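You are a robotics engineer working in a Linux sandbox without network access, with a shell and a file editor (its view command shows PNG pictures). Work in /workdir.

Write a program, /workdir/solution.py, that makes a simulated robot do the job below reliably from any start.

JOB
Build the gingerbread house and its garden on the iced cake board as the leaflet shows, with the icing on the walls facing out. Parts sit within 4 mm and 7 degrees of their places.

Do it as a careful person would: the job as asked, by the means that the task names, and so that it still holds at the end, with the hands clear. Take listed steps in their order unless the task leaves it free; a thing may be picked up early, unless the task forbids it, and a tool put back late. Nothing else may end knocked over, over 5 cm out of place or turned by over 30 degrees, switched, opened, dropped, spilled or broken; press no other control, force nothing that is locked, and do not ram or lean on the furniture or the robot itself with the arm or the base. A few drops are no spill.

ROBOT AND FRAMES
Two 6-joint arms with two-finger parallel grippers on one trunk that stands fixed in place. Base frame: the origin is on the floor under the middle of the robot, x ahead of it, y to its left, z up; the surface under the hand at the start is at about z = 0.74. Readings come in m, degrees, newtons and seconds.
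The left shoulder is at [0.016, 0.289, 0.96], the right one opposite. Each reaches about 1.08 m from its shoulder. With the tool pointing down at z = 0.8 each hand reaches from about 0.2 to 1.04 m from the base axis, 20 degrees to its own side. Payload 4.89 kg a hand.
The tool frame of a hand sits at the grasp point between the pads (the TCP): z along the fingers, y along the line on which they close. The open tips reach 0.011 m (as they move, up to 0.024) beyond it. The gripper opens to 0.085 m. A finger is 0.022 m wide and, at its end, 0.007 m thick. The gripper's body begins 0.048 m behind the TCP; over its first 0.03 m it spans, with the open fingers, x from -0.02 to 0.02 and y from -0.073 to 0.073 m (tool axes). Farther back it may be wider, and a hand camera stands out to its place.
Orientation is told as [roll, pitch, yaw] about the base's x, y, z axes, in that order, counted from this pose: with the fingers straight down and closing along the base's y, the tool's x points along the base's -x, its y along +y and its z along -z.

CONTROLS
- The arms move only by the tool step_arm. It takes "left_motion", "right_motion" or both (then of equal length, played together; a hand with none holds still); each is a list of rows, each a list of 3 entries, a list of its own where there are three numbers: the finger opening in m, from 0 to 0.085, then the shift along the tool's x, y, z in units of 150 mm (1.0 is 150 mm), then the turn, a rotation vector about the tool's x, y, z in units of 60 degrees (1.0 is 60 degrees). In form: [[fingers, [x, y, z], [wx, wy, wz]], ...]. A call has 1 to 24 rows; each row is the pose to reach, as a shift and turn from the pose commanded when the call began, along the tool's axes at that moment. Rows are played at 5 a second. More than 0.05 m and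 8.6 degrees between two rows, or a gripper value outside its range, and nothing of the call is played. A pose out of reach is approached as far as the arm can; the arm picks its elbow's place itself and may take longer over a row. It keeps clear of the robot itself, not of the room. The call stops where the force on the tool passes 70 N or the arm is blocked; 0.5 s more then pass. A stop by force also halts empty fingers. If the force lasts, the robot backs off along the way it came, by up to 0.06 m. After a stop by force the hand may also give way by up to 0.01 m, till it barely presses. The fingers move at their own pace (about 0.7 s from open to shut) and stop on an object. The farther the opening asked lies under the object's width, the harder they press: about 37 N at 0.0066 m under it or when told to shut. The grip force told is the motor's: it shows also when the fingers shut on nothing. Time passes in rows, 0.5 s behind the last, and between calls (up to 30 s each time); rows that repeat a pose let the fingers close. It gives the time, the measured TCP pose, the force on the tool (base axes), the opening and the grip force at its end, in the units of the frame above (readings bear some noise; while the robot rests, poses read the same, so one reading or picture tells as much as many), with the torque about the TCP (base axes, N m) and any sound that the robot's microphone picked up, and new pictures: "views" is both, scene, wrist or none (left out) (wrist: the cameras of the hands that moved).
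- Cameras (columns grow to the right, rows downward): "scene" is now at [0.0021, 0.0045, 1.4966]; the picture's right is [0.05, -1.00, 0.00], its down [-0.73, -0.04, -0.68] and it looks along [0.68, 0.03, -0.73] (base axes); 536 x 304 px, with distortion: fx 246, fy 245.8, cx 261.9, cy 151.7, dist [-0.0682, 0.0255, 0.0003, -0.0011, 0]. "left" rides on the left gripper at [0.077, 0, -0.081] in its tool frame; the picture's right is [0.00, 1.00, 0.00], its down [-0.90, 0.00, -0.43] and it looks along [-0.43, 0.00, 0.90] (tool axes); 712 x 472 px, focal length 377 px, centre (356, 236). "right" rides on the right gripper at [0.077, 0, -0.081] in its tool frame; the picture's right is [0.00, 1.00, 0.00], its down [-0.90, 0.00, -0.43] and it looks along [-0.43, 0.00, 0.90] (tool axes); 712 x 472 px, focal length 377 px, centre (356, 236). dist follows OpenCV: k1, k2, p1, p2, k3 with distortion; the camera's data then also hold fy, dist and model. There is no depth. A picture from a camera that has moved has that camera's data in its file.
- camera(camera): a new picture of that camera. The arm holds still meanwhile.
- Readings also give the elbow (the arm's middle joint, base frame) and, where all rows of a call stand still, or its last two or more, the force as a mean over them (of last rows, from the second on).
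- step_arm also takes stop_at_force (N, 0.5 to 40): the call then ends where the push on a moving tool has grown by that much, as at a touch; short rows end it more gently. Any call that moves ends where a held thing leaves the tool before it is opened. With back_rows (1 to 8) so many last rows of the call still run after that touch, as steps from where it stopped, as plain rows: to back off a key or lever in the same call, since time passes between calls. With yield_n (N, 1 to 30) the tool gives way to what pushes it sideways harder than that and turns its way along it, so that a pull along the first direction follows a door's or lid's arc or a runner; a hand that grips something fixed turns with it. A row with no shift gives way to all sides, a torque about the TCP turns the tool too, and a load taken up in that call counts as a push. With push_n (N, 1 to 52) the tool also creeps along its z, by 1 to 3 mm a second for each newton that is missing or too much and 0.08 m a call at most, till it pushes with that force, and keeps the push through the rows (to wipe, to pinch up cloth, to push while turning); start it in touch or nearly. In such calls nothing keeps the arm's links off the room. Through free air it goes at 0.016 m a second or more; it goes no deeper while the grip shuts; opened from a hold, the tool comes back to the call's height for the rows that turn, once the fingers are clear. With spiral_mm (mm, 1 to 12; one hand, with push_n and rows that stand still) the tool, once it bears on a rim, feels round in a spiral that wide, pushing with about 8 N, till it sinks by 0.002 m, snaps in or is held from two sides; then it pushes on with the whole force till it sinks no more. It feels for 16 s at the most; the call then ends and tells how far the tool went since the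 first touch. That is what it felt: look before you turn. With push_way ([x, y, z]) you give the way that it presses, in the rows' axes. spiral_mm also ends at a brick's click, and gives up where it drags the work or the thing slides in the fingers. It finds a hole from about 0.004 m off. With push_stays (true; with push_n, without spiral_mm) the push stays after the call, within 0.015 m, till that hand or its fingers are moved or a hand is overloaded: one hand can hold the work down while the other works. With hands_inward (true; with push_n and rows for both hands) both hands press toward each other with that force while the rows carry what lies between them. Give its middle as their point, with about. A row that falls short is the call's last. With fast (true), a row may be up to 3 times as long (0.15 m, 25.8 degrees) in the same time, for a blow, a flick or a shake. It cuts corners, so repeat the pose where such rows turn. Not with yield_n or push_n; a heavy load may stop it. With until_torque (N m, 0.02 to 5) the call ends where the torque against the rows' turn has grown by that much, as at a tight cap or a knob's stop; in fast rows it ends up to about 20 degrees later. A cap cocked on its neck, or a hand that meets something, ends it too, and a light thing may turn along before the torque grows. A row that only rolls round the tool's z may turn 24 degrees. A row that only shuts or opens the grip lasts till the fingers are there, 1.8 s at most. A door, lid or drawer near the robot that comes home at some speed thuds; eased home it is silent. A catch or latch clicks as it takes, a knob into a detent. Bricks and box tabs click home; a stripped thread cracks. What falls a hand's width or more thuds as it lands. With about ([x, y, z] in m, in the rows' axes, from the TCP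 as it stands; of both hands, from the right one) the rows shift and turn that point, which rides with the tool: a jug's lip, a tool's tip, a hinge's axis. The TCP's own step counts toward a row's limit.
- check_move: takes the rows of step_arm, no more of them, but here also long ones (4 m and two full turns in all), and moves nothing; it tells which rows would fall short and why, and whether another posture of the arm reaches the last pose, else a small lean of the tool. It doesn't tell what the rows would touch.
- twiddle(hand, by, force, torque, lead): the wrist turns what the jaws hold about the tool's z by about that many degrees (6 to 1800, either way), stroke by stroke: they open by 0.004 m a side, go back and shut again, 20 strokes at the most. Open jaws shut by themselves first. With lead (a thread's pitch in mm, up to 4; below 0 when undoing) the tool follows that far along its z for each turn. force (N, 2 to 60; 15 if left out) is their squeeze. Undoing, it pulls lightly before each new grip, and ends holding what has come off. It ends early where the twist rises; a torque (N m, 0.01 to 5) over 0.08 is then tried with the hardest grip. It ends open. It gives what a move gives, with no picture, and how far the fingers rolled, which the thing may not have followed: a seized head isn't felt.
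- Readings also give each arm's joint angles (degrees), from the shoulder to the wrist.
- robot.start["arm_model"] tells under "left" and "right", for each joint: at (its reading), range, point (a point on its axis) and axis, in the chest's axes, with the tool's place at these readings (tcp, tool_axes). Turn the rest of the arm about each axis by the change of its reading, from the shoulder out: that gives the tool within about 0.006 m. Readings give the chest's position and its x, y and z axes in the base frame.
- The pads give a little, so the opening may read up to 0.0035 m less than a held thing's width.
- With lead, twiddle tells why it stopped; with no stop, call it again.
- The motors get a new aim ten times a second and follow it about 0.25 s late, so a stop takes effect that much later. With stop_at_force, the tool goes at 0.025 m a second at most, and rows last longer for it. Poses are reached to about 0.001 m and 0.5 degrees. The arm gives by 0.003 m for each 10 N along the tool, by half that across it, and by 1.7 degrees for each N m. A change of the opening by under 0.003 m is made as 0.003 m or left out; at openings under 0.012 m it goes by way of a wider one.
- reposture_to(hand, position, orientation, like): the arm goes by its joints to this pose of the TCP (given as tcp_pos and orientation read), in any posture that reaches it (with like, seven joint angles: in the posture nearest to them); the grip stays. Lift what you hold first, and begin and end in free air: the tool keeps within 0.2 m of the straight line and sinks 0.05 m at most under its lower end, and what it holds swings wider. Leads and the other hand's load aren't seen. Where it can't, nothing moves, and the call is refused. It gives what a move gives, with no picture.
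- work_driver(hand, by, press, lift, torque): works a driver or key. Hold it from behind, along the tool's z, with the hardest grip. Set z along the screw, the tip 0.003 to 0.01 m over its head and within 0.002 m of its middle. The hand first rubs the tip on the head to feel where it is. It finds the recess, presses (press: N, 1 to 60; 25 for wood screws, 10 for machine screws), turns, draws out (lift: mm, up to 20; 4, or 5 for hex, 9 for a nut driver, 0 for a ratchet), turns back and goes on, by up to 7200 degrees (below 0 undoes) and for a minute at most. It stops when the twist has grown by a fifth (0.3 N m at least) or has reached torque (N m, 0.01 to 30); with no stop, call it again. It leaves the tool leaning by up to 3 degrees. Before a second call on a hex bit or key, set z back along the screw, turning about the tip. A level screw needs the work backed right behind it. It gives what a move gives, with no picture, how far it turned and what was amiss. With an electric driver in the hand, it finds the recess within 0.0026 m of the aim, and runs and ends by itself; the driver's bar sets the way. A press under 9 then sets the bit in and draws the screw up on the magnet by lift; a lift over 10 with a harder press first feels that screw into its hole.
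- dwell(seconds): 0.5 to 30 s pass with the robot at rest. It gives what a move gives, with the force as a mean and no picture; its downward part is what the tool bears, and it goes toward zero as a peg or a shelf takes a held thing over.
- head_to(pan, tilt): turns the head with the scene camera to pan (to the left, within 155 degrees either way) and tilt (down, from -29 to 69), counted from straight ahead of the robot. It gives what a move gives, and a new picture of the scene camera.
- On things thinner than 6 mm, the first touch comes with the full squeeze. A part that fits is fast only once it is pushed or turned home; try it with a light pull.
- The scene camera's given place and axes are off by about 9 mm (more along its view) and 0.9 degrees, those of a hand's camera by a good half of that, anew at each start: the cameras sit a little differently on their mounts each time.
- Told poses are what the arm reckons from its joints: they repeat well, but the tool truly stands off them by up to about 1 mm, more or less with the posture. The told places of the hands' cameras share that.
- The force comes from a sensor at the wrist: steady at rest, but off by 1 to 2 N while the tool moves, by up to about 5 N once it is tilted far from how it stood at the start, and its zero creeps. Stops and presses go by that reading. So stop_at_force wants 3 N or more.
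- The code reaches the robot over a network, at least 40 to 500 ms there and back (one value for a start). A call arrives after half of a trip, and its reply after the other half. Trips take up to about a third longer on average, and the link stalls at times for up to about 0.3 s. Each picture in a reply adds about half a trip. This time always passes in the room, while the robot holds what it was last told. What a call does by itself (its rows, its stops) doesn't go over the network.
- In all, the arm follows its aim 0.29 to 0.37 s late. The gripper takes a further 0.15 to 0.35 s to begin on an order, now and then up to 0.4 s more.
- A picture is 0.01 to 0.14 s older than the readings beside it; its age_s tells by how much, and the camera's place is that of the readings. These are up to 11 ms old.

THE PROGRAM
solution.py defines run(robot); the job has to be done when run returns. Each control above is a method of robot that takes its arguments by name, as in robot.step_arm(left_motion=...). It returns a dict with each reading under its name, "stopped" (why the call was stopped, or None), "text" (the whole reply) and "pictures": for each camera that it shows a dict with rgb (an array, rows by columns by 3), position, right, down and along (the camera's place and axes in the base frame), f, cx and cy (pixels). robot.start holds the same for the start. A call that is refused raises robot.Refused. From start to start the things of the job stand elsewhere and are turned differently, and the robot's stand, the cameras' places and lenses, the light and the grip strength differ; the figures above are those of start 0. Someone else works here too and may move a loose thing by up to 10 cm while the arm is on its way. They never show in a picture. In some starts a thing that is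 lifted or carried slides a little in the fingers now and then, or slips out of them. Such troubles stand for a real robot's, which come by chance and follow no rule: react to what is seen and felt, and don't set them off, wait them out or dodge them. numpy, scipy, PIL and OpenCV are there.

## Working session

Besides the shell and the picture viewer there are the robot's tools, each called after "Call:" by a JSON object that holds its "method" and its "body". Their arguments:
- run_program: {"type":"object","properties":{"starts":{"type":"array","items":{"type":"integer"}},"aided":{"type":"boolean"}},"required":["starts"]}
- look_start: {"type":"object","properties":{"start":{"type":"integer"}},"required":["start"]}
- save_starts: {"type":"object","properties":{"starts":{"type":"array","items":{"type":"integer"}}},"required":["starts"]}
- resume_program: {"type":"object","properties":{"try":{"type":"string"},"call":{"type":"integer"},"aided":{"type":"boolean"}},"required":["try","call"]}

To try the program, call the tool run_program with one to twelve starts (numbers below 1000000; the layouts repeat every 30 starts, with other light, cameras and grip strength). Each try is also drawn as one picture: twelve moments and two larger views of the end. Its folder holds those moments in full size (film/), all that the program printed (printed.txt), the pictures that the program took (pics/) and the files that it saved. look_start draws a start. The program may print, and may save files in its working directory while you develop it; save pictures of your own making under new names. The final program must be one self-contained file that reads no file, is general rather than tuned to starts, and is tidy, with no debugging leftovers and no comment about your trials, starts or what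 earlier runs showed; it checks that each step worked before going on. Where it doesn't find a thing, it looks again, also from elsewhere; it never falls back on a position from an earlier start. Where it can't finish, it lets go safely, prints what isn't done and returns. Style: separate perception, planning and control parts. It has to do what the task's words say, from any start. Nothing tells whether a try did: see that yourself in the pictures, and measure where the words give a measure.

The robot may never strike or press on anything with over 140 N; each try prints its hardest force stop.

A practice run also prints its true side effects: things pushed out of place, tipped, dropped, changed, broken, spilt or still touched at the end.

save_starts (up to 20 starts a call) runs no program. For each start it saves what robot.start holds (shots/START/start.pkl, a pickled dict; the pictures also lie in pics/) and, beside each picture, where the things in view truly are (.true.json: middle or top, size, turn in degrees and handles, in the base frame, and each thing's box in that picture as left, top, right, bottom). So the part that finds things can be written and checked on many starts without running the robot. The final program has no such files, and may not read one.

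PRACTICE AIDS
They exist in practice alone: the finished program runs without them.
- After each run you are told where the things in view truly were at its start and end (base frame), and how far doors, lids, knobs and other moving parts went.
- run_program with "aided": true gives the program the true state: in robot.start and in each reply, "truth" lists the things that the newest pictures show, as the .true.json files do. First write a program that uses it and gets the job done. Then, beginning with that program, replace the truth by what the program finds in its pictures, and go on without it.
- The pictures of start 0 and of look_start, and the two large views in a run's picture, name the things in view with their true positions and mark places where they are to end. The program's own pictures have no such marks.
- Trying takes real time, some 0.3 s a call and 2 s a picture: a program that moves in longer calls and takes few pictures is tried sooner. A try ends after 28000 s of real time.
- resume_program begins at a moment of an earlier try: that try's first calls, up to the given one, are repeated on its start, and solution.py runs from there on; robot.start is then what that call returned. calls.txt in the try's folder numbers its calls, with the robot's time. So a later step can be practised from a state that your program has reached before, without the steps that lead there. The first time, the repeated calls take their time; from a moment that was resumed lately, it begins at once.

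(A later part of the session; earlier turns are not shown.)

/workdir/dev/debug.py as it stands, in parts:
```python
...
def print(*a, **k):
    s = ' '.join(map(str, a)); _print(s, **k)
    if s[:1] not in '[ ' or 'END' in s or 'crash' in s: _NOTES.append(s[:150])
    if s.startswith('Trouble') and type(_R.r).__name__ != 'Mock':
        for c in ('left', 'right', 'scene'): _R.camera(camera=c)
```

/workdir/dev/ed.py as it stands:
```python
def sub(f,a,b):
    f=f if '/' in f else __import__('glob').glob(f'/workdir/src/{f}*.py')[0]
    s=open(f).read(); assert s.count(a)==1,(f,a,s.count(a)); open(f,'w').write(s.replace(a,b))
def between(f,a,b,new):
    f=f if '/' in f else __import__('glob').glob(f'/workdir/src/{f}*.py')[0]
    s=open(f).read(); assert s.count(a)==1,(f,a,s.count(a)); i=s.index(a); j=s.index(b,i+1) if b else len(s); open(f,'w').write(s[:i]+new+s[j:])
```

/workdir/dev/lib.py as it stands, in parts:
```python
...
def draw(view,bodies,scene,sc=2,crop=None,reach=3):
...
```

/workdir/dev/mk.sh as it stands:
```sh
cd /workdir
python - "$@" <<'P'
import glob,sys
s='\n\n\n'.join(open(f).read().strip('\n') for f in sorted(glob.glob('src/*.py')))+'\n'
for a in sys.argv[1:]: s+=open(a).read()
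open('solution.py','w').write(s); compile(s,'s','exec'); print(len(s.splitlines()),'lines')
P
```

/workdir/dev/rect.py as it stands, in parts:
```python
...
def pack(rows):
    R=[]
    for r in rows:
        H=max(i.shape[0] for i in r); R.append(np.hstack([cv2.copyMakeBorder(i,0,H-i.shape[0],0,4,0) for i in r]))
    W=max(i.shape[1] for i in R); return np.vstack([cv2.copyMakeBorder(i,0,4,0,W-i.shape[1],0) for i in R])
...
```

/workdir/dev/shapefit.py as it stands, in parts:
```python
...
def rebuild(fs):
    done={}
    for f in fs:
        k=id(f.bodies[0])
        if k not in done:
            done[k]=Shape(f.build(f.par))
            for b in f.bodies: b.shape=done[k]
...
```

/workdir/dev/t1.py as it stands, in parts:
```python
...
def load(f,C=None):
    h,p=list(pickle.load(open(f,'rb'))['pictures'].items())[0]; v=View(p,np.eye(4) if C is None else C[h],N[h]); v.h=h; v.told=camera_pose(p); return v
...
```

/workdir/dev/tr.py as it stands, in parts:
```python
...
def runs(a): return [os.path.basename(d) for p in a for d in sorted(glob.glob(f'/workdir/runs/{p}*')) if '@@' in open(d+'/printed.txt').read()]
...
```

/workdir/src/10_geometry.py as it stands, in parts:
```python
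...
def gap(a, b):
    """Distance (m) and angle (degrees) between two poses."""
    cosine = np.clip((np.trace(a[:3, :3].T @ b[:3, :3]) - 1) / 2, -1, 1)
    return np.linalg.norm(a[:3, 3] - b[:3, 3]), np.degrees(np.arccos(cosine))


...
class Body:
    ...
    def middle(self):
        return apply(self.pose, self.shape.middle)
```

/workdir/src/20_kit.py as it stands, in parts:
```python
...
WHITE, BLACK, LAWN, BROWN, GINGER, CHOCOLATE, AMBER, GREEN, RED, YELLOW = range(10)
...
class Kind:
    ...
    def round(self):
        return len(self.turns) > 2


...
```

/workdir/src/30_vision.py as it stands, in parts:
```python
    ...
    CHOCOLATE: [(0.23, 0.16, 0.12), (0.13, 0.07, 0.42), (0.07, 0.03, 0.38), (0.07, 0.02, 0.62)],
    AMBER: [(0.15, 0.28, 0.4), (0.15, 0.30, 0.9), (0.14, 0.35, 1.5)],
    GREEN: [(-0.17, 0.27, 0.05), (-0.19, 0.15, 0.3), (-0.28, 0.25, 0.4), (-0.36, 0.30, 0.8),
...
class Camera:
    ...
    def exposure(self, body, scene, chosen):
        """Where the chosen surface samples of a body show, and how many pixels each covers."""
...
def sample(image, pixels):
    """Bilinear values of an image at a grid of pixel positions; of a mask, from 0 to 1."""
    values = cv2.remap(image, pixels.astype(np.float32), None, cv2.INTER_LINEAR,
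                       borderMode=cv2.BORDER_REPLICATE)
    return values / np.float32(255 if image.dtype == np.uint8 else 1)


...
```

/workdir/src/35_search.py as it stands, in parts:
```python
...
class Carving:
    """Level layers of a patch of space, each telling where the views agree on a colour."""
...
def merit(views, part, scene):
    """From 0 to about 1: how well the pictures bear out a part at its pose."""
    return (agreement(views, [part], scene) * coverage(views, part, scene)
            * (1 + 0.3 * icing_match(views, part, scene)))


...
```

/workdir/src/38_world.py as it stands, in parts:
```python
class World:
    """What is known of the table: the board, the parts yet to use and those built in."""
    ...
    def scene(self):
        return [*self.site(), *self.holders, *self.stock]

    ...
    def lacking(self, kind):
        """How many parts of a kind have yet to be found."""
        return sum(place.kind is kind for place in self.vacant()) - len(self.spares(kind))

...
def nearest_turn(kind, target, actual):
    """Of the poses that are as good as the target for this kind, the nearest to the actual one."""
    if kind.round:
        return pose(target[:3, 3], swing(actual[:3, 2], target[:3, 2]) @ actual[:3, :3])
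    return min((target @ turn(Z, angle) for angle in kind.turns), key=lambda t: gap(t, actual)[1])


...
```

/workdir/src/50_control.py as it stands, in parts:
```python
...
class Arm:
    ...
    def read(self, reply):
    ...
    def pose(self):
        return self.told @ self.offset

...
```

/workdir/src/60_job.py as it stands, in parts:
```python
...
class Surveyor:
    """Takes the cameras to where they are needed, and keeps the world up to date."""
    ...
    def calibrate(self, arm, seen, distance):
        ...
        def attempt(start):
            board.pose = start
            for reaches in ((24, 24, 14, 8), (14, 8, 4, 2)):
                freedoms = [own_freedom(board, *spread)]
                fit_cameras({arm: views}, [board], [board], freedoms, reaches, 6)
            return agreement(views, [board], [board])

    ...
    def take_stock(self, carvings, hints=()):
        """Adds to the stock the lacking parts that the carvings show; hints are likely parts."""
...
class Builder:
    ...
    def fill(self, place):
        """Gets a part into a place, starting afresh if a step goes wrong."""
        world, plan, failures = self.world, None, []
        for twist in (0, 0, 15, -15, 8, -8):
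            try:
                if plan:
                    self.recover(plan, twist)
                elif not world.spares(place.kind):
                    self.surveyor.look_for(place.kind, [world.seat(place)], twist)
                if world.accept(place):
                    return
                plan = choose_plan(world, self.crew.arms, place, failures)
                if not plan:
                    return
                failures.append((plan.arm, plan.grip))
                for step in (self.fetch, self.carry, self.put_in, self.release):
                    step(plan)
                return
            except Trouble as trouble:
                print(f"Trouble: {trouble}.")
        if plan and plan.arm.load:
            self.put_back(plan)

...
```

```bash
cd /workdir && export OMP_NUM_THREADS=1 OPENBLAS_NUM_THREADS=1 && python - <<'E'
exec(open('dev/ed.py').read())
sub('60','for reaches in ((24, 24, 14, 8), (14, 8, 4, 2)):','for reaches in ((24, 24, 14, 8), (14, 8, 4), (8, 4, 2)):')
E
cat > dev/search2.py <<'E'
"""the search of the logged first views, again, with a spoilt picture"""
import sys; _b=sys.argv[1:]; sys.argv=sys.argv[:1]; __name__='x'
exec(open('/workdir/dev/tr.py').read())
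rng=np.random.default_rng(int(os.environ.get('SEED',0))); S=float(os.environ.get('S',1))
for r in runs(_b):
    log,SN,get=load(r); E=[e for e in SN if e[0]=='search'][:2]
    if not E: continue
    w=World(); w.board.pose=E[0][2]; cs=[]
    for e,out in zip(E,(1,-1)):
        gain=np.exp(rng.normal(0,.03*S,3)+rng.normal(0,.12*S)); bl=abs(rng.normal(0,.6*S))+.01
        def g2(t):
            p=get(t); p['rgb']=np.clip(cv2.GaussianBlur(p['rgb'],(0,0),bl)*gain+rng.normal(0,2*S,p['rgb'].shape),0,255); return p
        views,board,ps,hs=rebuild(e,g2); cs.append(Carving(views,board.pose[:3,3]+(0,.33*out,0),.26))
    t=time.time(); Surveyor(w,None).take_stock(cs); bad=[]
    for p in w.stock:
        d=min([gap(nearest_turn(p.kind,q.pose,p.pose),p.pose) for q in ps if q.kind.name==p.kind.name]+[(9,0)])
        if d[0]>.003 or d[1]>6: bad.append((p.kind.name,round(float(d[0]*1000)),round(float(d[1]))))
    m=sorted((round(float(merit(cs[int(p.middle()[1]<board.pose[1,3])].views,p,w.scene())),2),p.kind.name) for p in w.stock)
    print(r,len(w.stock),[k.name for k in w.kinds.values() if w.lacking(k)],bad,m[:2],round(time.time()-t),flush=True)
E
(python dev/search2.py 026 017_start11 > /tmp/a.txt 2>&1 & python dev/search2.py 018 017_start12 > /tmp/b.txt 2>&1; wait; cat /tmp/a.txt /tmp/b.txt)
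```

```text
026_start140 18 [] [] [(0.44, 'chimney'), (0.57, 'low tree half')] 10
026_start141 18 [] [] [(0.73, 'lollipop'), (0.74, 'yellow gumdrop')] 12
026_start142 18 [] [] [(0.6, 'yellow gumdrop'), (0.61, 'chimney')] 12
026_start143 18 [] [] [(0.7, 'yellow gumdrop'), (0.72, 'red gumdrop')] 12
026_start144 18 [] [] [(0.54, 'ridge bar'), (0.68, 'yellow gumdrop')] 12
026_start145 18 [] [] [(0.36, 'chimney'), (0.58, 'yellow gumdrop')] 12
026_start146 17 ['roof panel'] [] [(0.65, 'yellow gumdrop'), (0.66, 'chimney')] 14
026_start147 18 [] [] [(0.64, 'yellow gumdrop'), (0.65, 'chimney')] 12
026_start148 17 ['roof panel'] [] [(0.68, 'yellow gumdrop'), (0.7, 'chimney')] 14
026_start149 18 [] [] [(0.48, 'chimney'), (0.55, 'low tree half')] 13
026_start163 17 ['chimney'] [] [(0.59, 'yellow gumdrop'), (0.62, 'low tree half')] 14
017_start115 18 [] [] [(0.64, 'yellow gumdrop'), (0.7, 'chimney')] 12
017_start116 17 ['roof panel'] [] [(0.59, 'yellow gumdrop'), (0.66, 'chimney')] 14
017_start117 18 [] [] [(0.72, 'door gable'), (0.72, 'yellow gumdrop')] 12
017_start118 18 [] [('roof panel', 604, 52)] [(0.58, 'yellow gumdrop'), (0.61, 'door gable')] 12
017_start119 18 [] [] [(0.62, 'yellow gumdrop'), (0.63, 'chimney')] 14
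018_start128 18 [] [] [(0.61, 'low tree half'), (0.62, 'chimney')] 10
018_start129 18 [] [] [(0.69, 'yellow gumdrop'), (0.71, 'chimney')] 12
018_start130 18 [] [] [(0.62, 'door gable'), (0.64, 'side wall')] 12
018_start131 18 [] [] [(0.64, 'yellow gumdrop'), (0.65, 'red gumdrop')] 12
018_start132 18 [] [] [(0.57, 'ridge bar'), (0.72, 'lollipop')] 13
018_start133 16 ['roof panel', 'chimney'] [('fence', 191, 1), ('fence', 232, 1)] [(0.45, 'low tree half'), (0.45, 'yellow gumdrop')] 16
018_start134 18 [] [('roof panel', 633, 79)] [(0.67, 'yellow gumdrop'), (0.69, 'chimney')] 12
018_start135 18 [] [] [(0.64, 'chimney'), (0.66, 'yellow gumdrop')] 12
018_start136 17 ['roof panel'] [] [(0.59, 'chimney'), (0.67, 'yellow gumdrop')] 13
018_start137 18 [] [] [(0.48, 'door gable'), (0.55, 'side wall')] 16
018_start138 16 ['roof panel', 'chimney'] [] [(0.64, 'ridge bar'), (0.65, 'yellow gumdrop')] 15
018_start139 18 [] [] [(0.62, 'chimney'), (0.62, 'low tree half')] 12
017_start120 18 [] [] [(0.68, 'red gumdrop'), (0.68, 'ridge bar')] 12
017_start121 17 ['ridge bar'] [] [(0.67, 'door gable'), (0.68, 'side wall')] 12
017_start122 18 [] [] [(0.64, 'chimney'), (0.66, 'yellow gumdrop')] 12
017_start124 18 [] [] [(0.46, 'chimney'), (0.58, 'yellow gumdrop')] 12
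017_start125 18 [] [] [(0.63, 'yellow gumdrop'), (0.68, 'chimney')] 13
017_start126 17 ['roof panel'] [] [(0.52, 'ridge bar'), (0.59, 'chimney')] 16
017_start127 18 [] [] [(0.5, 'chimney'), (0.56, 'yellow gumdrop')] 13
```

```bash
cd /workdir && export OMP_NUM_THREADS=1 OPENBLAS_NUM_THREADS=1 && for r in runs/017* runs/018* runs/026*; do echo -n "${r: -3}:$(sed '/PLAN 0/q' $r/printed.txt | grep -c '] search') "; done; echo; cat > /tmp/f.py <<'E'
import sys; sys.argv=sys.argv[:1]; __name__='x'
exec(open('/workdir/dev/tr.py').read())
def col(views,b,sc,c):
    ch=np.flatnonzero(b.shape.face_colour==c)[::1 if b.shape.radius<.05 else 7]; P=[]
    for v in views:
        px,a=v.exposure(b,sc,ch); P.append(sample(v.rgb,px[None])[0][a>.5*a.max()])
    return np.median(np.vstack(P),0)
sh=lambda c:np.array([(c[0]-c[1])/(c[0]+c[1]+.08),(c[1]-c[2])/(c[1]+c[2]+.08),max(c[:2])])
A=[]
for r in runs(['017','018','026']):
    log,SN,get=load(r); E=[e for e in SN if e[0]=='search'][:2]
    if not E: continue
    views,board,ps,hs=rebuild([e for e in SN if e[0]=='calib'][-1],get); lawn=col(views,board,[board],LAWN)
    views,board,ps,hs=rebuild(E[1],get); sc=[board]+ps+hs
    c=col(views,[p for p in ps if p.kind.name=='chimney'][0],sc,AMBER)
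    ro=[p for p in ps if p.kind.name=='roof panel' and p.pose[1,3]<board.pose[1,3]]
    g=col(views,ro[0],sc,GINGER) if ro else np.full(3,np.nan)
    A.append((lawn,c,g)); print(r[-3:],E[1][1][0][2],'lawn',sh(lawn),'chim',sh(c),'roof',sh(g))
A=np.array(A); ref=np.median(A[:,0],0); np.set_printoptions(precision=3); print(ref)
for k in (1,2):
    print(np.nanmean([sh(a[k]) for a in A],0),np.nanstd([sh(a[k]) for a in A],0),np.nanstd([sh(a[k]*ref/a[0]) for a in A],0))
E
python /tmp/f.py
```

```text
115:2 116:4 117:2 118:4 119:2 120:2 121:2 122:2 124:2 125:2 126:2 127:2 128:2 129:2 130:2 131:2 132:2 133:4 134:4 135:2 136:4 137:2 138:4 139:2 140:2 141:2 142:2 143:2 144:2 145:2 146:4 147:2 148:2 149:2 153:0 163:2 
115 [187. 176. 166.] lawn [-0.13  0.26  0.75] chim [0.14 0.25 0.68] roof [0.2  0.22 0.8 ]
116 [177. 168. 151.] lawn [-0.12  0.23  0.93] chim [0.12 0.22 0.87] roof [0.19 0.19 1.02]
117 [183. 174. 164.] lawn [-0.12  0.25  0.89] chim [0.15 0.28 0.72] roof [0.2  0.22 0.88]
118 [174. 158. 146.] lawn [-0.12  0.25  0.86] chim [0.15 0.25 0.77] roof [0.2  0.21 0.9 ]
119 [179. 167. 154.] lawn [-0.12  0.25  0.88] chim [0.14 0.28 0.81] roof [0.2  0.22 0.92]
120 [182. 177. 168.] lawn [-0.12  0.25  0.77] chim [0.15 0.26 0.68] roof [0.2  0.22 0.79]
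121 [173.  165.  154.5] lawn [-0.12  0.25  0.85] chim [0.15 0.26 0.75] roof [0.21 0.21 0.93]
122 [156. 155. 147.] lawn [-0.13  0.24  0.97] chim [0.14 0.25 0.88] roof [0.2  0.2  0.98]
124 [160. 155. 144.] lawn [-0.13  0.25  0.9 ] chim [0.14 0.24 0.87] roof [0.2  0.21 1.03]
125 [178. 182. 173.] lawn [-0.13  0.25  0.88] chim [0.13 0.25 0.78] roof [0.2  0.21 0.97]
126 [162. 156. 141.] lawn [-0.13  0.24  0.94] chim [0.13 0.24 0.8 ] roof [0.19 0.19 0.99]
127 [165. 158. 144.] lawn [-0.13  0.24  1.01] chim [0.13 0.24 0.93] roof [0.19 0.2  1.  ]
128 [177. 161. 143.] lawn [-0.12  0.25  0.85] chim [0.14 0.24 0.69] roof [0.2  0.21 0.82]
129 [160. 158. 151.] lawn [-0.13  0.25  0.85] chim [0.14 0.25 0.71] roof [0.2  0.22 0.87]
130 [138. 140. 135.] lawn [-0.13  0.24  1.11] chim [0.13 0.24 0.95] roof [0.2  0.21 1.14]
131 [182. 174. 160.] lawn [-0.12  0.24  0.91] chim [0.14 0.24 0.74] roof [0.19 0.21 0.88]
132 [169. 165. 158.] lawn [-0.13  0.26  0.81] chim [0.14 0.26 0.67] roof [0.21 0.22 0.84]
133 [179. 169. 154.] lawn [-0.12  0.24  0.89] chim [0.13 0.23 0.77] roof [0.19 0.19 0.92]
134 [146. 139. 128.] lawn [-0.13  0.25  0.95] chim [0.14 0.27 0.8 ] roof [0.2  0.21 0.97]
135 [148. 143. 130.] lawn [-0.12  0.24  1.04] chim [0.14 0.25 0.83] roof [0.2  0.21 1.03]
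136 [159. 147. 134.] lawn [-0.13  0.24  0.94] chim [0.14 0.24 0.79] roof [0.21 0.2  0.96]
137 [174. 172. 166.] lawn [-0.12  0.25  0.84] chim [0.13 0.24 0.67] roof [0.2  0.22 0.8 ]
138 [165. 160. 149.] lawn [-0.13  0.25  0.87] chim [0.13 0.25 0.72] roof [0.21 0.21 0.89]
139 [173. 159. 144.] lawn [-0.12  0.25  0.91] chim [0.14 0.25 0.79] roof [0.2  0.21 0.92]
140 [152. 145. 130.] lawn [-0.12  0.24  1.08] chim [0.15 0.24 0.96] roof [0.2  0.2  1.05]
141 [185. 170. 157.] lawn [-0.12  0.26  0.8 ] chim [0.14 0.27 0.65] roof [0.21 0.22 0.83]
142 [158. 148. 134.] lawn [-0.12  0.24  1.01] chim [0.14 0.23 0.85] roof [0.2  0.2  1.02]
143 [184. 176. 165.] lawn [-0.12  0.25  0.83] chim [0.14 0.26 0.73] roof [0.2  0.22 0.84]
144 [184. 180. 170.] lawn [-0.12  0.25  0.84] chim [0.15 0.25 0.7 ] roof [0.21 0.21 0.86]
145 [183. 181. 171.] lawn [-0.12  0.25  0.78] chim [0.14 0.25 0.68] roof [0.2  0.22 0.84]
146 [154. 149. 136.] lawn [-0.13  0.24  0.93] chim [0.13 0.23 0.79] roof [0.2  0.2  0.94]
147 [183. 174. 156.] lawn [-0.12  0.25  0.87] chim [0.14 0.25 0.77] roof [0.2  0.21 0.93]
148 [166. 156. 143.] lawn [-0.12  0.25  0.94] chim [0.14 0.27 0.8 ] roof [0.2  0.22 0.95]
149 [178. 168. 154.] lawn [-0.12  0.25  0.85] chim [0.14 0.24 0.78] roof [0.2  0.19 0.89]
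163 [162. 157. 146.] lawn [-0.12  0.24  0.93] chim [0.14 0.24 0.81] roof [0.2  0.21 0.98]
[0.683 0.886 0.513]
[0.139 0.249 0.777] [0.008 0.014 0.08 ] [0.008 0.01  0.036]
[0.202 0.209 0.926] [0.005 0.01  0.081] [0.006 0.006 0.039]
```

```bash
cd /workdir && export OMP_NUM_THREADS=1 OPENBLAS_NUM_THREADS=1 && cat > /tmp/f.py <<'E'
import sys; sys.argv=sys.argv[:1]; __name__='x'
exec(open('/workdir/dev/tr.py').read())
ims=[]
for r in ('026_start146','018_start138','018_start136','017_start116'):
    log,SN,get=load(r); E=[e for e in SN if e[0]=='search']
    have=[p for n,p,s in E[0][3]]; miss=[(n,p) for n,p,s in E[2][3] if min(gap(p,q)[0] for q in have)>.01]
    print(r,[(n,p[:3,3]) for n,p in miss],E[0][2][:3,3])
    views,board,ps,hs=rebuild(E[int(miss[0][1][1,3]<0)],get)
    ims+=[draw(v,[],[],.6) for v in views]
cv2.imwrite('/workdir/v/a.png',pack(ims,4))
E
rm -f v/a.png; python /tmp/f.py
```

```text
026_start146 [('roof panel', array([0.38, 0.43, 0.75]))] [0.54 0.08 0.75]
018_start138 [('roof panel', array([0.44, 0.33, 0.75]))] [ 0.61 -0.01  0.75]
018_start136 [('roof panel', array([0.38, 0.27, 0.75]))] [ 0.55 -0.02  0.75]
017_start116 [('roof panel', array([0.38, 0.43, 0.75]))] [0.54 0.08 0.75]
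```

View /workdir/v/a.png

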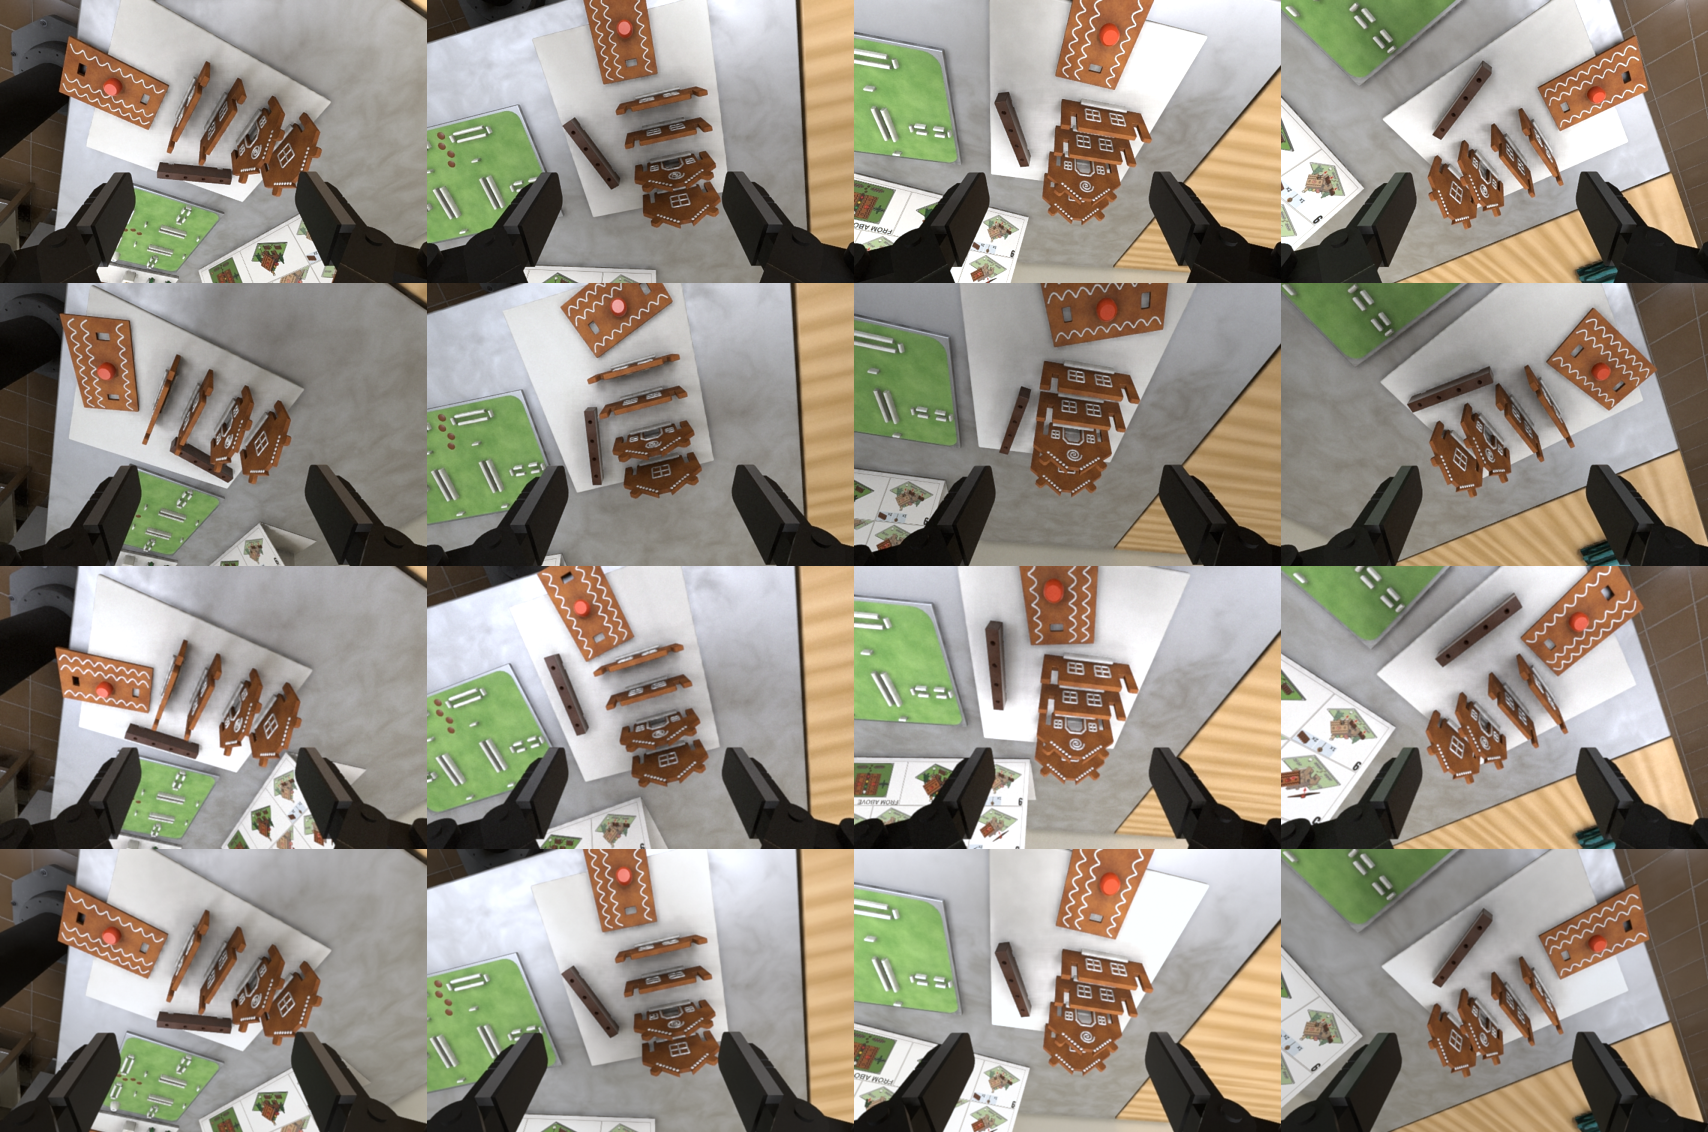

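```bash
cd /workdir && export OMP_NUM_THREADS=1 OPENBLAS_NUM_THREADS=1 && python - <<'E'
exec(open('dev/ed.py').read())
sub('30','AMBER: [(0.15, 0.28, 0.4), ','AMBER: [(0.15, 0.28, 0.4), (0.135, 0.235, 0.75), ')
sub('60','for twist in (0, 0, 15, -15, 8, -8):','for twist in (10, 0, -15, 15, -8, 5):')
E
sh dev/mk.sh dev/debug.py; (ONLY=chimney python dev/margins.py 026 018 > /tmp/a.txt 2>&1 & timeout 560 python dev/mock.py 27 > /tmp/mb.txt 2>&1; wait; cat /tmp/a.txt; grep -v '^\[\|^ ' /tmp/mb.txt | cut -c1-200; grep 'PLAN [56]' /tmp/mb.txt)
```

```text
2156 lines
held    chimney          44 med 0.67 low 0.56(131:196) 0.57(163:187) 0.57(133:195)
inspect chimney          23 med 0.93 low 0.90(130) 0.91(140) 0.91(133)
left    chimney          22 med 0.93 low 0.89(141:196) 0.89(133:201) 0.91(130:189)
pick    chimney          23 med 0.70 low 0.55(147:341) 0.56(133:184) 0.57(146:184)
search  chimney          23 med 0.74 low 0.65(142) 0.67(133) 0.68(149)
site                     66 med 0.86 low 0.78(130:189) 0.78(137:183) 0.78(130:182)
18 of 18 parts are built in.
MOCK 27 placed 18 maxerr [1.  1.9 1.1 3.  2.8 1.1] sim 676 pics 170 calls 361 hits [] real 118
[114 228s c37] PLAN 5 roof panel left lean 14 at [ 1.9  2.8 33.9] rolls -52 -21 cost 11.6
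[131 259s c42] PLAN 6 roof panel right lean 0 at [ 0. -0. 32.] rolls 59 57 cost 4.8
```

Call:
{"method": "run_program", "body": {"starts": [150,151,152,154,155,156,157,158,159,160,177,183]}}

```text
start 150: the program ran to its end; ended at 1148 s after 615 calls; force stops 0; side effects: none; picture: runs/027_start150/film.png
truly, at the start (base frame, m): iced cake board middle [0.659, 0.026, 0.752], turned -173.0 degrees; side wall middle [0.634, 0.385, 0.781], turned -93.0 degrees; side wall middle [0.684, 0.382, 0.781], turned -93.0 degrees; door gable middle [0.744, 0.379, 0.799], turned -93.0 degrees; window gable middle [0.804, 0.376, 0.799], turned -93.0 degrees; roof panel middle [0.561, 0.388, 0.761], turned -93.0 degrees; roof panel middle [0.59, -0.28, 0.761], turned -90.0 degrees; chocolate ridge bar middle [0.652, 0.259, 0.763], turned -93.0 degrees; gumdrop middle [0.695, -0.33, 0.777], turned -90.0 degrees; gumdrop middle [0.695, -0.18, 0.777], turned -90.0 degrees; gumdrop middle [0.695, -0.28, 0.777], turned -90.0 degrees; wafer chimney middle [0.695, -0.23, 0.785], turned -90.0 degrees; swirl lollipop middle [0.696, -0.38, 0.794], turned -90.0 degrees; low tree half middle [0.76, -0.195, 0.78], turned -90.0 degrees; tall tree half middle [0.81, -0.195, 0.789], turned -90.0 degrees; low tree half middle [0.76, -0.28, 0.78], turned -90.0 degrees
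truly, at the end (base frame, m): iced cake board middle [0.659, 0.026, 0.752], turned -173.0 degrees; side wall middle [0.706, 0.004, 0.779], turned 96.0 degrees; side wall middle [0.617, -0.006, 0.779], turned -83.0 degrees; door gable middle [0.657, 0.043, 0.797], turned -173.0 degrees; window gable middle [0.667, -0.046, 0.797], turned -173.0 degrees; roof panel middle [0.713, 0.005, 0.825], turned 97.0 degrees; roof panel middle [0.611, -0.008, 0.825], turned -83.0 degrees; chocolate ridge bar middle [0.661, -0.001, 0.846], turned -174.0 degrees; gumdrop middle [0.656, 0.046, 0.863], turned -54.0 degrees; gumdrop middle [0.659, 0.014, 0.863], turned -53.0 degrees; gumdrop middle [0.663, -0.018, 0.863], turned -54.0 degrees; wafer chimney middle [0.668, -0.048, 0.871], turned -83.0 degrees; swirl lollipop middle [0.531, 0.083, 0.789], turned 7.0 degrees; low tree half middle [0.773, 0.012, 0.778], turned -174.0 degrees; tall tree half middle [0.772, 0.012, 0.787], turned -84.0 degrees; low tree half middle [0.551, -0.014, 0.778], turned 7.0 degrees
                                                                                                                                                                                
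                                                                                                                                                                                                                                                                                                                                                                                                                                                                                                                    
                                                                                                                                                                                                                                                                                                                                                                                                                                                                                                                    
                                                                                                                                                                                                                                                                                                                                                                                                                                                                                                                    
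                                                                                                                                                                                                                                                                                                                                                                                                                                                                                                                    
Trouble: the fingers got no hold of the roof panel.
Trouble: the fingers got no hold of the roof panel.
Trouble: the fingers got no hold of the roof panel.
Trouble: the fingers got no hold of the roof panel.
Trouble: the fingers got no hold of the roof panel.
18 of 18 parts are built in.
[615 1148s c123] END built 18

start 151: the program ran to its end; ended at 1009 s after 545 calls; force stops 0; side effects: none; picture: runs/027_start151/film.png
truly, at the start (base frame, m): iced cake board middle [0.711, 0.103, 0.752], turned -2.0 degrees; side wall middle [0.678, 0.405, 0.781], turned -90.0 degrees; side wall middle [0.728, 0.405, 0.781], turned -90.0 degrees; door gable middle [0.788, 0.405, 0.799], turned -90.0 degrees; window gable middle [0.848, 0.405, 0.799], turned -90.0 degrees; roof panel middle [0.605, 0.405, 0.761], turned -90.0 degrees; roof panel middle [0.659, -0.205, 0.761], turned 83.0 degrees; chocolate ridge bar middle [0.788, 0.282, 0.763], turned 110.0 degrees; gumdrop middle [0.745, -0.28, 0.777], turned -90.0 degrees; gumdrop middle [0.745, -0.13, 0.777], turned -90.0 degrees; gumdrop middle [0.745, -0.23, 0.777], turned -90.0 degrees; wafer chimney middle [0.745, -0.18, 0.785], turned -90.0 degrees; swirl lollipop middle [0.746, -0.33,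 0.794], turned -90.0 degrees; low tree half middle [0.81, -0.145, 0.78], turned -90.0 degrees; tall tree half middle [0.86, -0.145, 0.789], turned -90.0 degrees; low tree half middle [0.81, -0.23, 0.78], turned -90.0 degrees
truly, at the end (base frame, m): iced cake board middle [0.711, 0.103, 0.752], turned -2.0 degrees; side wall middle [0.666, 0.133, 0.779], turned -91.0 degrees; side wall middle [0.756, 0.131, 0.779], turned 89.0 degrees; door gable middle [0.711, 0.086, 0.797], turned -1.0 degrees; window gable middle [0.712, 0.176, 0.797], turned 179.0 degrees; roof panel middle [0.66, 0.132, 0.825], turned -91.0 degrees; roof panel middle [0.763, 0.13, 0.825], turned 89.0 degrees; chocolate ridge bar middle [0.712, 0.131, 0.846], turned 0.0 degrees; gumdrop middle [0.711, 0.082, 0.863], turned -61.0 degrees; gumdrop middle [0.711, 0.115, 0.863], turned -61.0 degrees; gumdrop middle [0.712, 0.147, 0.863], turned -61.0 degrees; wafer chimney middle [0.712, 0.178, 0.871], turned -61.0 degrees; swirl lollipop middle [0.83, 0.028, 0.789], turned -1.0 degrees; low tree half middle [0.824, 0.128, 0.778], turned -2.0 degrees; tall tree half middle [0.824, 0.128, 0.787], turned -92.0 degrees; low tree half middle [0.599, 0.134, 0.778], turned -2.0 degrees
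truly, parts that move: brown carton front bottom flap turns from 90 (shut) to 0 (open) degrees: 0 at the start, 0 to 0 on the way, 0 at the end
                                                                                                                                                                                                                                                                                        
                                                                                                                                                                                                                                                                                                                                                                                                                                                                                                                    
                                                                                                                                                                                                                                                                                                                                                                                                                                                                                                                    
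                                                                                                                                                                                                                                                                                                                                                                                                                                                                                                                    
                                                                                                                                                                                                                                                                                                                                                                                                                                                                                                                    
Trouble: the fingers got no hold of the roof panel.
Trouble: the fingers got no hold of the roof panel.
Trouble: the fingers got no hold of the roof panel.
18 of 18 parts are built in.
[545 1009s c136] END built 18

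start 152: the program ran to its end; ended at 918 s after 453 calls; force stops 0; side effects: none; picture: runs/027_start152/film.png
truly, at the start (base frame, m): iced cake board middle [0.503, 0.032, 0.752], turned -89.0 degrees; side wall middle [0.481, 0.373, 0.781], turned -86.0 degrees; side wall middle [0.531, 0.376, 0.781], turned -86.0 degrees; door gable middle [0.591, 0.38, 0.799], turned -86.0 degrees; window gable middle [0.651, 0.384, 0.799], turned -86.0 degrees; roof panel middle [0.408, 0.369, 0.761], turned -86.0 degrees; roof panel middle [0.472, -0.349, 0.761], turned -87.0 degrees; chocolate ridge bar middle [0.586, 0.263, 0.763], turned -62.0 degrees; gumdrop middle [0.545, -0.33, 0.777], turned -90.0 degrees; gumdrop middle [0.545, -0.18, 0.777], turned -90.0 degrees; gumdrop middle [0.545, -0.28, 0.777], turned -90.0 degrees; wafer chimney middle [0.545, -0.23, 0.785], turned -90.0 degrees; swirl lollipop middle [0.546, -0.38, 0.794], turned -90.0 degrees; low tree half middle [0.61, -0.195, 0.78], turned -90.0 degrees; tall tree half middle [0.66, -0.195, 0.789], turned -90.0 degrees; low tree half middle [0.61, -0.28, 0.78], turned -90.0 degrees
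truly, at the end (base frame, m): iced cake board middle [0.503, 0.032, 0.752], turned -89.0 degrees; side wall middle [0.53, 0.078, 0.779], turned -178.0 degrees; side wall middle [0.533, -0.012, 0.779], turned 2.0 degrees; door gable middle [0.486, 0.032, 0.797], turned -88.0 degrees; window gable middle [0.576, 0.034, 0.797], turned -88.0 degrees; roof panel middle [0.53, 0.084, 0.825], turned -179.0 degrees; roof panel middle [0.532, -0.018, 0.825], turned 1.0 degrees; chocolate ridge bar middle [0.531, 0.032, 0.846], turned -89.0 degrees; gumdrop middle [0.484, 0.031, 0.863], turned -29.0 degrees; gumdrop middle [0.515, 0.031, 0.863], turned -59.0 degrees; gumdrop middle [0.547, 0.032, 0.863], turned -58.0 degrees; wafer chimney middle [0.58, 0.035, 0.871], turned -59.0 degrees; swirl lollipop middle [0.439, -0.092, 0.789], turned -88.0 degrees; low tree half middle [0.529, 0.145, 0.778], turned -88.0 degrees; tall tree half middle [0.529, 0.145, 0.787], turned 2.0 degrees; low tree half middle [0.534, -0.08, 0.778], turned -89.0 degrees
                                                                                                                                                                                                                                                                                                                                                                                                                                                     
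                                                                                                                                                                                                                                                                                                                                                                                                                                                                                                                    
                                                                                                                                                                                                                                                                                                                                                                                                                                                                                                                    
                                                                                                                                                                                                                                                                                                                                                                                                                                                                                                                    
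                                                                                                                                                                                                                                                                                                                                                                                                                                                                                                                    
18 of 18 parts are built in.
[453 918s c101] END built 18

start 154: the program ran to its end; ended at 1134 s after 562 calls; force stops 0; side effects: none; picture: runs/027_start154/film.png
truly, at the start (base frame, m): iced cake board middle [0.694, 0.028, 0.752], turned 0.0 degrees; side wall middle [0.632, 0.382, 0.781], turned -90.0 degrees; side wall middle [0.682, 0.382, 0.781], turned -90.0 degrees; door gable middle [0.742, 0.382, 0.799], turned -90.0 degrees; window gable middle [0.802, 0.381, 0.799], turned -90.0 degrees; roof panel middle [0.553, 0.48, 0.761], turned 77.0 degrees; roof panel middle [0.59, -0.28, 0.761], turned -90.0 degrees; chocolate ridge bar middle [0.699, 0.271, 0.763], turned -91.0 degrees; gumdrop middle [0.695, -0.33, 0.777], turned -90.0 degrees; gumdrop middle [0.695, -0.18, 0.777], turned -90.0 degrees; gumdrop middle [0.695, -0.28, 0.777], turned -90.0 degrees; wafer chimney middle [0.695, -0.23, 0.785], turned -90.0 degrees; swirl lollipop middle [0.696, -0.38, 0.794], turned -90.0 degrees; low tree half middle [0.76, -0.195, 0.78], turned -90.0 degrees; tall tree half middle [0.81, -0.195, 0.789], turned -90.0 degrees; low tree half middle [0.76, -0.28, 0.78], turned -90.0 degrees
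truly, at the end (base frame, m): iced cake board middle [0.694, 0.028, 0.752], turned 0.0 degrees; side wall middle [0.649, 0.056, 0.779], turned -90.0 degrees; side wall middle [0.74, 0.056, 0.779], turned 90.0 degrees; door gable middle [0.694, 0.011, 0.797], turned 0.0 degrees; window gable middle [0.694, 0.101, 0.797], turned -180.0 degrees; roof panel middle [0.745, 0.056, 0.825], turned 90.0 degrees; roof panel middle [0.643, 0.057, 0.825], turned -90.0 degrees; chocolate ridge bar middle [0.694, 0.056, 0.846], turned -180.0 degrees; gumdrop middle [0.695, 0.008, 0.863], turned -60.0 degrees; gumdrop middle [0.694, 0.039, 0.863], turned -60.0 degrees; gumdrop middle [0.694, 0.072, 0.863], turned -60.0 degrees; wafer chimney middle [0.695, 0.105, 0.871], turned -60.0 degrees; swirl lollipop middle [0.817, -0.043, 0.789], turned 0.0 degrees; low tree half middle [0.806, 0.056, 0.778], turned 0.0 degrees; tall tree half middle [0.583, 0.056, 0.787], turned -90.0 degrees; low tree half middle [0.583, 0.056, 0.778], turned 0.0 degrees
                                                                                                                                                                                                                                                                                        
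                                                                                                                                                                                                                                                                                                                                                                                                                                                                                                                    
                                                                                                                                                                                                                                                                                                                                                                                                                                                                                                                    
                                                                                                                                                                                                                                                                                                                                                                                                                                                                                                                    
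                                                                                                                                                                                                                                                                                                                                                                                                                                                                                                                    
Trouble: the fingers got no hold of the roof panel.
Trouble: the fingers got no hold of the roof panel.
Trouble: the fingers got no hold of the roof panel.
18 of 18 parts are built in.
[562 1134s c109] END built 18

start 155: the program ran to its end; ended at 792 s after 417 calls; force stops 0; side effects: none; picture: runs/027_start155/film.png
truly, at the start (base frame, m): iced cake board middle [0.755, 0.097, 0.752], turned -99.0 degrees; side wall middle [0.672, 0.453, 0.781], turned -85.0 degrees; side wall middle [0.722, 0.457, 0.781], turned -85.0 degrees; door gable middle [0.782, 0.463, 0.799], turned -85.0 degrees; window gable middle [0.841, 0.468, 0.799], turned -85.0 degrees; roof panel middle [0.599, 0.447, 0.761], turned -85.0 degrees; roof panel middle [0.641, -0.199, 0.761], turned -69.0 degrees; chocolate ridge bar middle [0.799, 0.34, 0.763], turned -76.0 degrees; gumdrop middle [0.745, -0.28, 0.777], turned -90.0 degrees; gumdrop middle [0.745, -0.13, 0.777], turned -90.0 degrees; gumdrop middle [0.745, -0.23, 0.777], turned -90.0 degrees; wafer chimney middle [0.745, -0.18, 0.785], turned -90.0 degrees; swirl lollipop middle [0.746, -0.33, 0.794], turned -90.0 degrees; low tree half middle [0.81, -0.145, 0.78], turned -90.0 degrees; tall tree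 half middle [0.86, -0.145, 0.789], turned -90.0 degrees; low tree half middle [0.81, -0.23, 0.78], turned -90.0 degrees
truly, at the end (base frame, m): iced cake board middle [0.755, 0.097, 0.752], turned -99.0 degrees; side wall middle [0.79, 0.137, 0.779], turned 171.0 degrees; side wall middle [0.776, 0.048, 0.779], turned -9.0 degrees; door gable middle [0.738, 0.099, 0.797], turned -98.0 degrees; window gable middle [0.828, 0.086, 0.797], turned -98.0 degrees; roof panel middle [0.791, 0.143, 0.825], turned 172.0 degrees; roof panel middle [0.776, 0.042, 0.825], turned -8.0 degrees; chocolate ridge bar middle [0.782, 0.092, 0.846], turned -98.0 degrees; gumdrop middle [0.734, 0.099, 0.863], turned -38.0 degrees; gumdrop middle [0.767, 0.094, 0.863], turned -68.0 degrees; gumdrop middle [0.798, 0.09, 0.863], turned -68.0 degrees; wafer chimney middle [0.829, 0.084, 0.871], turned -68.0 degrees; swirl lollipop middle [0.666, -0.013, 0.789], turned -99.0 degrees; low tree half middle [0.8, 0.204, 0.778], turned -99.0 degrees; tall tree half middle [0.801, 0.204, 0.787], turned 172.0 degrees; low tree half middle [0.765, -0.018, 0.778], turned -99.0 degrees
                                                                                                                                                                                                                                                                                                                                                                                                                                                     
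                                                                                                                                                                                                                                                                                                                                                                                                                                                                                                                    
                                                                                                                                                                                                                                                                                                                                                                                                                                                                                                                    
                                                                                                                                                                                                                                                                                                                                                                                                                                                                                                                    
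                                                                                                                                                                                                                                                                                                                                                                                                                                                                                                                    
18 of 18 parts are built in.
[417 792s c100] END built 18

start 156: the program ran to its end; ended at 788 s after 427 calls; force stops 0; side effects: none; picture: runs/027_start156/film.png
truly, at the start (base frame, m): iced cake board middle [0.565, 0.016, 0.752], turned -90.0 degrees; side wall middle [0.535, 0.383, 0.781], turned -94.0 degrees; side wall middle [0.585, 0.38, 0.781], turned -94.0 degrees; door gable middle [0.645, 0.376, 0.799], turned -94.0 degrees; window gable middle [0.705, 0.372, 0.799], turned -94.0 degrees; roof panel middle [0.414, 0.345, 0.761], turned 80.0 degrees; roof panel middle [0.509, -0.228, 0.761], turned 94.0 degrees; chocolate ridge bar middle [0.552, 0.257, 0.763], turned -94.0 degrees; gumdrop middle [0.595, -0.33, 0.777], turned -90.0 degrees; gumdrop middle [0.595, -0.18, 0.777], turned -90.0 degrees; gumdrop middle [0.595, -0.28, 0.777], turned -90.0 degrees; wafer chimney middle [0.595, -0.23, 0.785], turned -90.0 degrees; swirl lollipop middle [0.596, -0.38, 0.794], turned -90.0 degrees; low tree half middle [0.66, -0.195, 0.78], turned -90.0 degrees; tall tree half middle [0.71, -0.195, 0.789], turned -90.0 degrees; low tree half middle [0.66, -0.28, 0.78], turned -90.0 degrees
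truly, at the end (base frame, m): iced cake board middle [0.565, 0.016, 0.752], turned -90.0 degrees; side wall middle [0.593, 0.061, 0.779], turned -180.0 degrees; side wall middle [0.593, -0.029, 0.779], turned 0.0 degrees; door gable middle [0.548, 0.015, 0.797], turned -90.0 degrees; window gable middle [0.638, 0.016, 0.797], turned -90.0 degrees; roof panel middle [0.594, 0.067, 0.825], turned -180.0 degrees; roof panel middle [0.593, -0.036, 0.825], turned 0.0 degrees; chocolate ridge bar middle [0.593, 0.016, 0.846], turned -90.0 degrees; gumdrop middle [0.545, 0.015, 0.863], turned -30.0 degrees; gumdrop middle [0.578, 0.016, 0.863], turned -59.0 degrees; gumdrop middle [0.609, 0.015, 0.863], turned -60.0 degrees; wafer chimney middle [0.641, 0.016, 0.871], turned -60.0 degrees; swirl lollipop middle [0.495, -0.107, 0.789], turned -90.0 degrees; low tree half middle [0.593, 0.128, 0.778], turned -90.0 degrees; tall tree half middle [0.593, 0.129, 0.787], turned 0.0 degrees; low tree half middle [0.594, -0.097, 0.778], turned -90.0 degrees
                                                                                                                                                                                                                                                                                                                                                                                                                                                     
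                                                                                                                                                                                                                                                                                                                                                                                                                                                                                                                    
                                                                                                                                                                                                                                                                                                                                                                                                                                                                                                                    
                                                                                                                                                                                                                                                                                                                                                                                                                                                                                                                    
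                                                                                                                                                                                                                                                                                                                                                                                                                                                                                                                    
18 of 18 parts are built in.
[427 788s c103] END built 18

start 157: the program ran to its end; ended at 834 s after 434 calls; force stops 0; side effects: none; picture: runs/027_start157/film.png
truly, at the start (base frame, m): iced cake board middle [0.553, 0.082, 0.752], turned -88.0 degrees; side wall middle [0.521, 0.425, 0.781], turned -88.0 degrees; side wall middle [0.571, 0.427, 0.781], turned -88.0 degrees; door gable middle [0.631, 0.429, 0.799], turned -88.0 degrees; window gable middle [0.691, 0.43, 0.799], turned -88.0 degrees; roof panel middle [0.448, 0.423, 0.761], turned -88.0 degrees; roof panel middle [0.492, -0.331, 0.761], turned -147.0 degrees; chocolate ridge bar middle [0.598, 0.305, 0.763], turned -123.0 degrees; gumdrop middle [0.595, -0.28, 0.777], turned -90.0 degrees; gumdrop middle [0.595, -0.13, 0.777], turned -90.0 degrees; gumdrop middle [0.595, -0.23, 0.777], turned -90.0 degrees; wafer chimney middle [0.595, -0.18, 0.785], turned -90.0 degrees; swirl lollipop middle [0.596, -0.33, 0.794], turned -90.0 degrees; low tree half middle [0.66, -0.145, 0.78], turned -90.0 degrees; tall tree half middle [0.71, -0.145, 0.789], turned -90.0 degrees; low tree half middle [0.66, -0.23, 0.78], turned -90.0 degrees
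truly, at the end (base frame, m): iced cake board middle [0.553, 0.082, 0.752], turned -88.0 degrees; side wall middle [0.583, 0.038, 0.779], turned 2.0 degrees; door gable middle [0.536, 0.08, 0.797], turned -88.0 degrees; window gable middle [0.626, 0.084, 0.797], turned -88.0 degrees; roof panel middle [0.58, 0.133, 0.825], turned -178.0 degrees; roof panel middle [0.583, 0.031, 0.825], turned 2.0 degrees; chocolate ridge bar middle [0.581, 0.082, 0.846], turned -88.0 degrees; gumdrop middle [0.533, 0.08, 0.863], turned -28.0 degrees; gumdrop middle [0.566, 0.081, 0.863], turned -58.0 degrees; gumdrop middle [0.597, 0.083, 0.863], turned -57.0 degrees; wafer chimney middle [0.628, 0.083, 0.871], turned -58.0 degrees; swirl lollipop middle [0.488, -0.044, 0.789], turned -88.0 degrees; low tree half middle [0.576, 0.196, 0.778], turned -88.0 degrees; tall tree half middle [0.586, -0.028, 0.787], turned -178.0 degrees; low tree half middle [0.586, -0.029, 0.778], turned -88.0 degrees; tall tree half middle [0.575, 0.196, 0.787], turned 3.0 degrees
                                                                                                                                                                                                                                                                                                                                                                                                                                                     
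                                                                                                                                                                                                                                                                                                                                                                                                                                                                                                                    
                                                                                                                                                                                                                                                                                                                                                                                                                                                                                                                    
                                                                                                                                                                                                                                                                                                                                                                                                                                                                                                                    
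                                                                                                                                                                                                                                                                                                                                                                                                                                                                                                                    
18 of 18 parts are built in.
[434 834s c100] END built 18

start 158: the program ran to its end; ended at 904 s after 454 calls; force stops 0; side effects: none; picture: runs/027_start158/film.png
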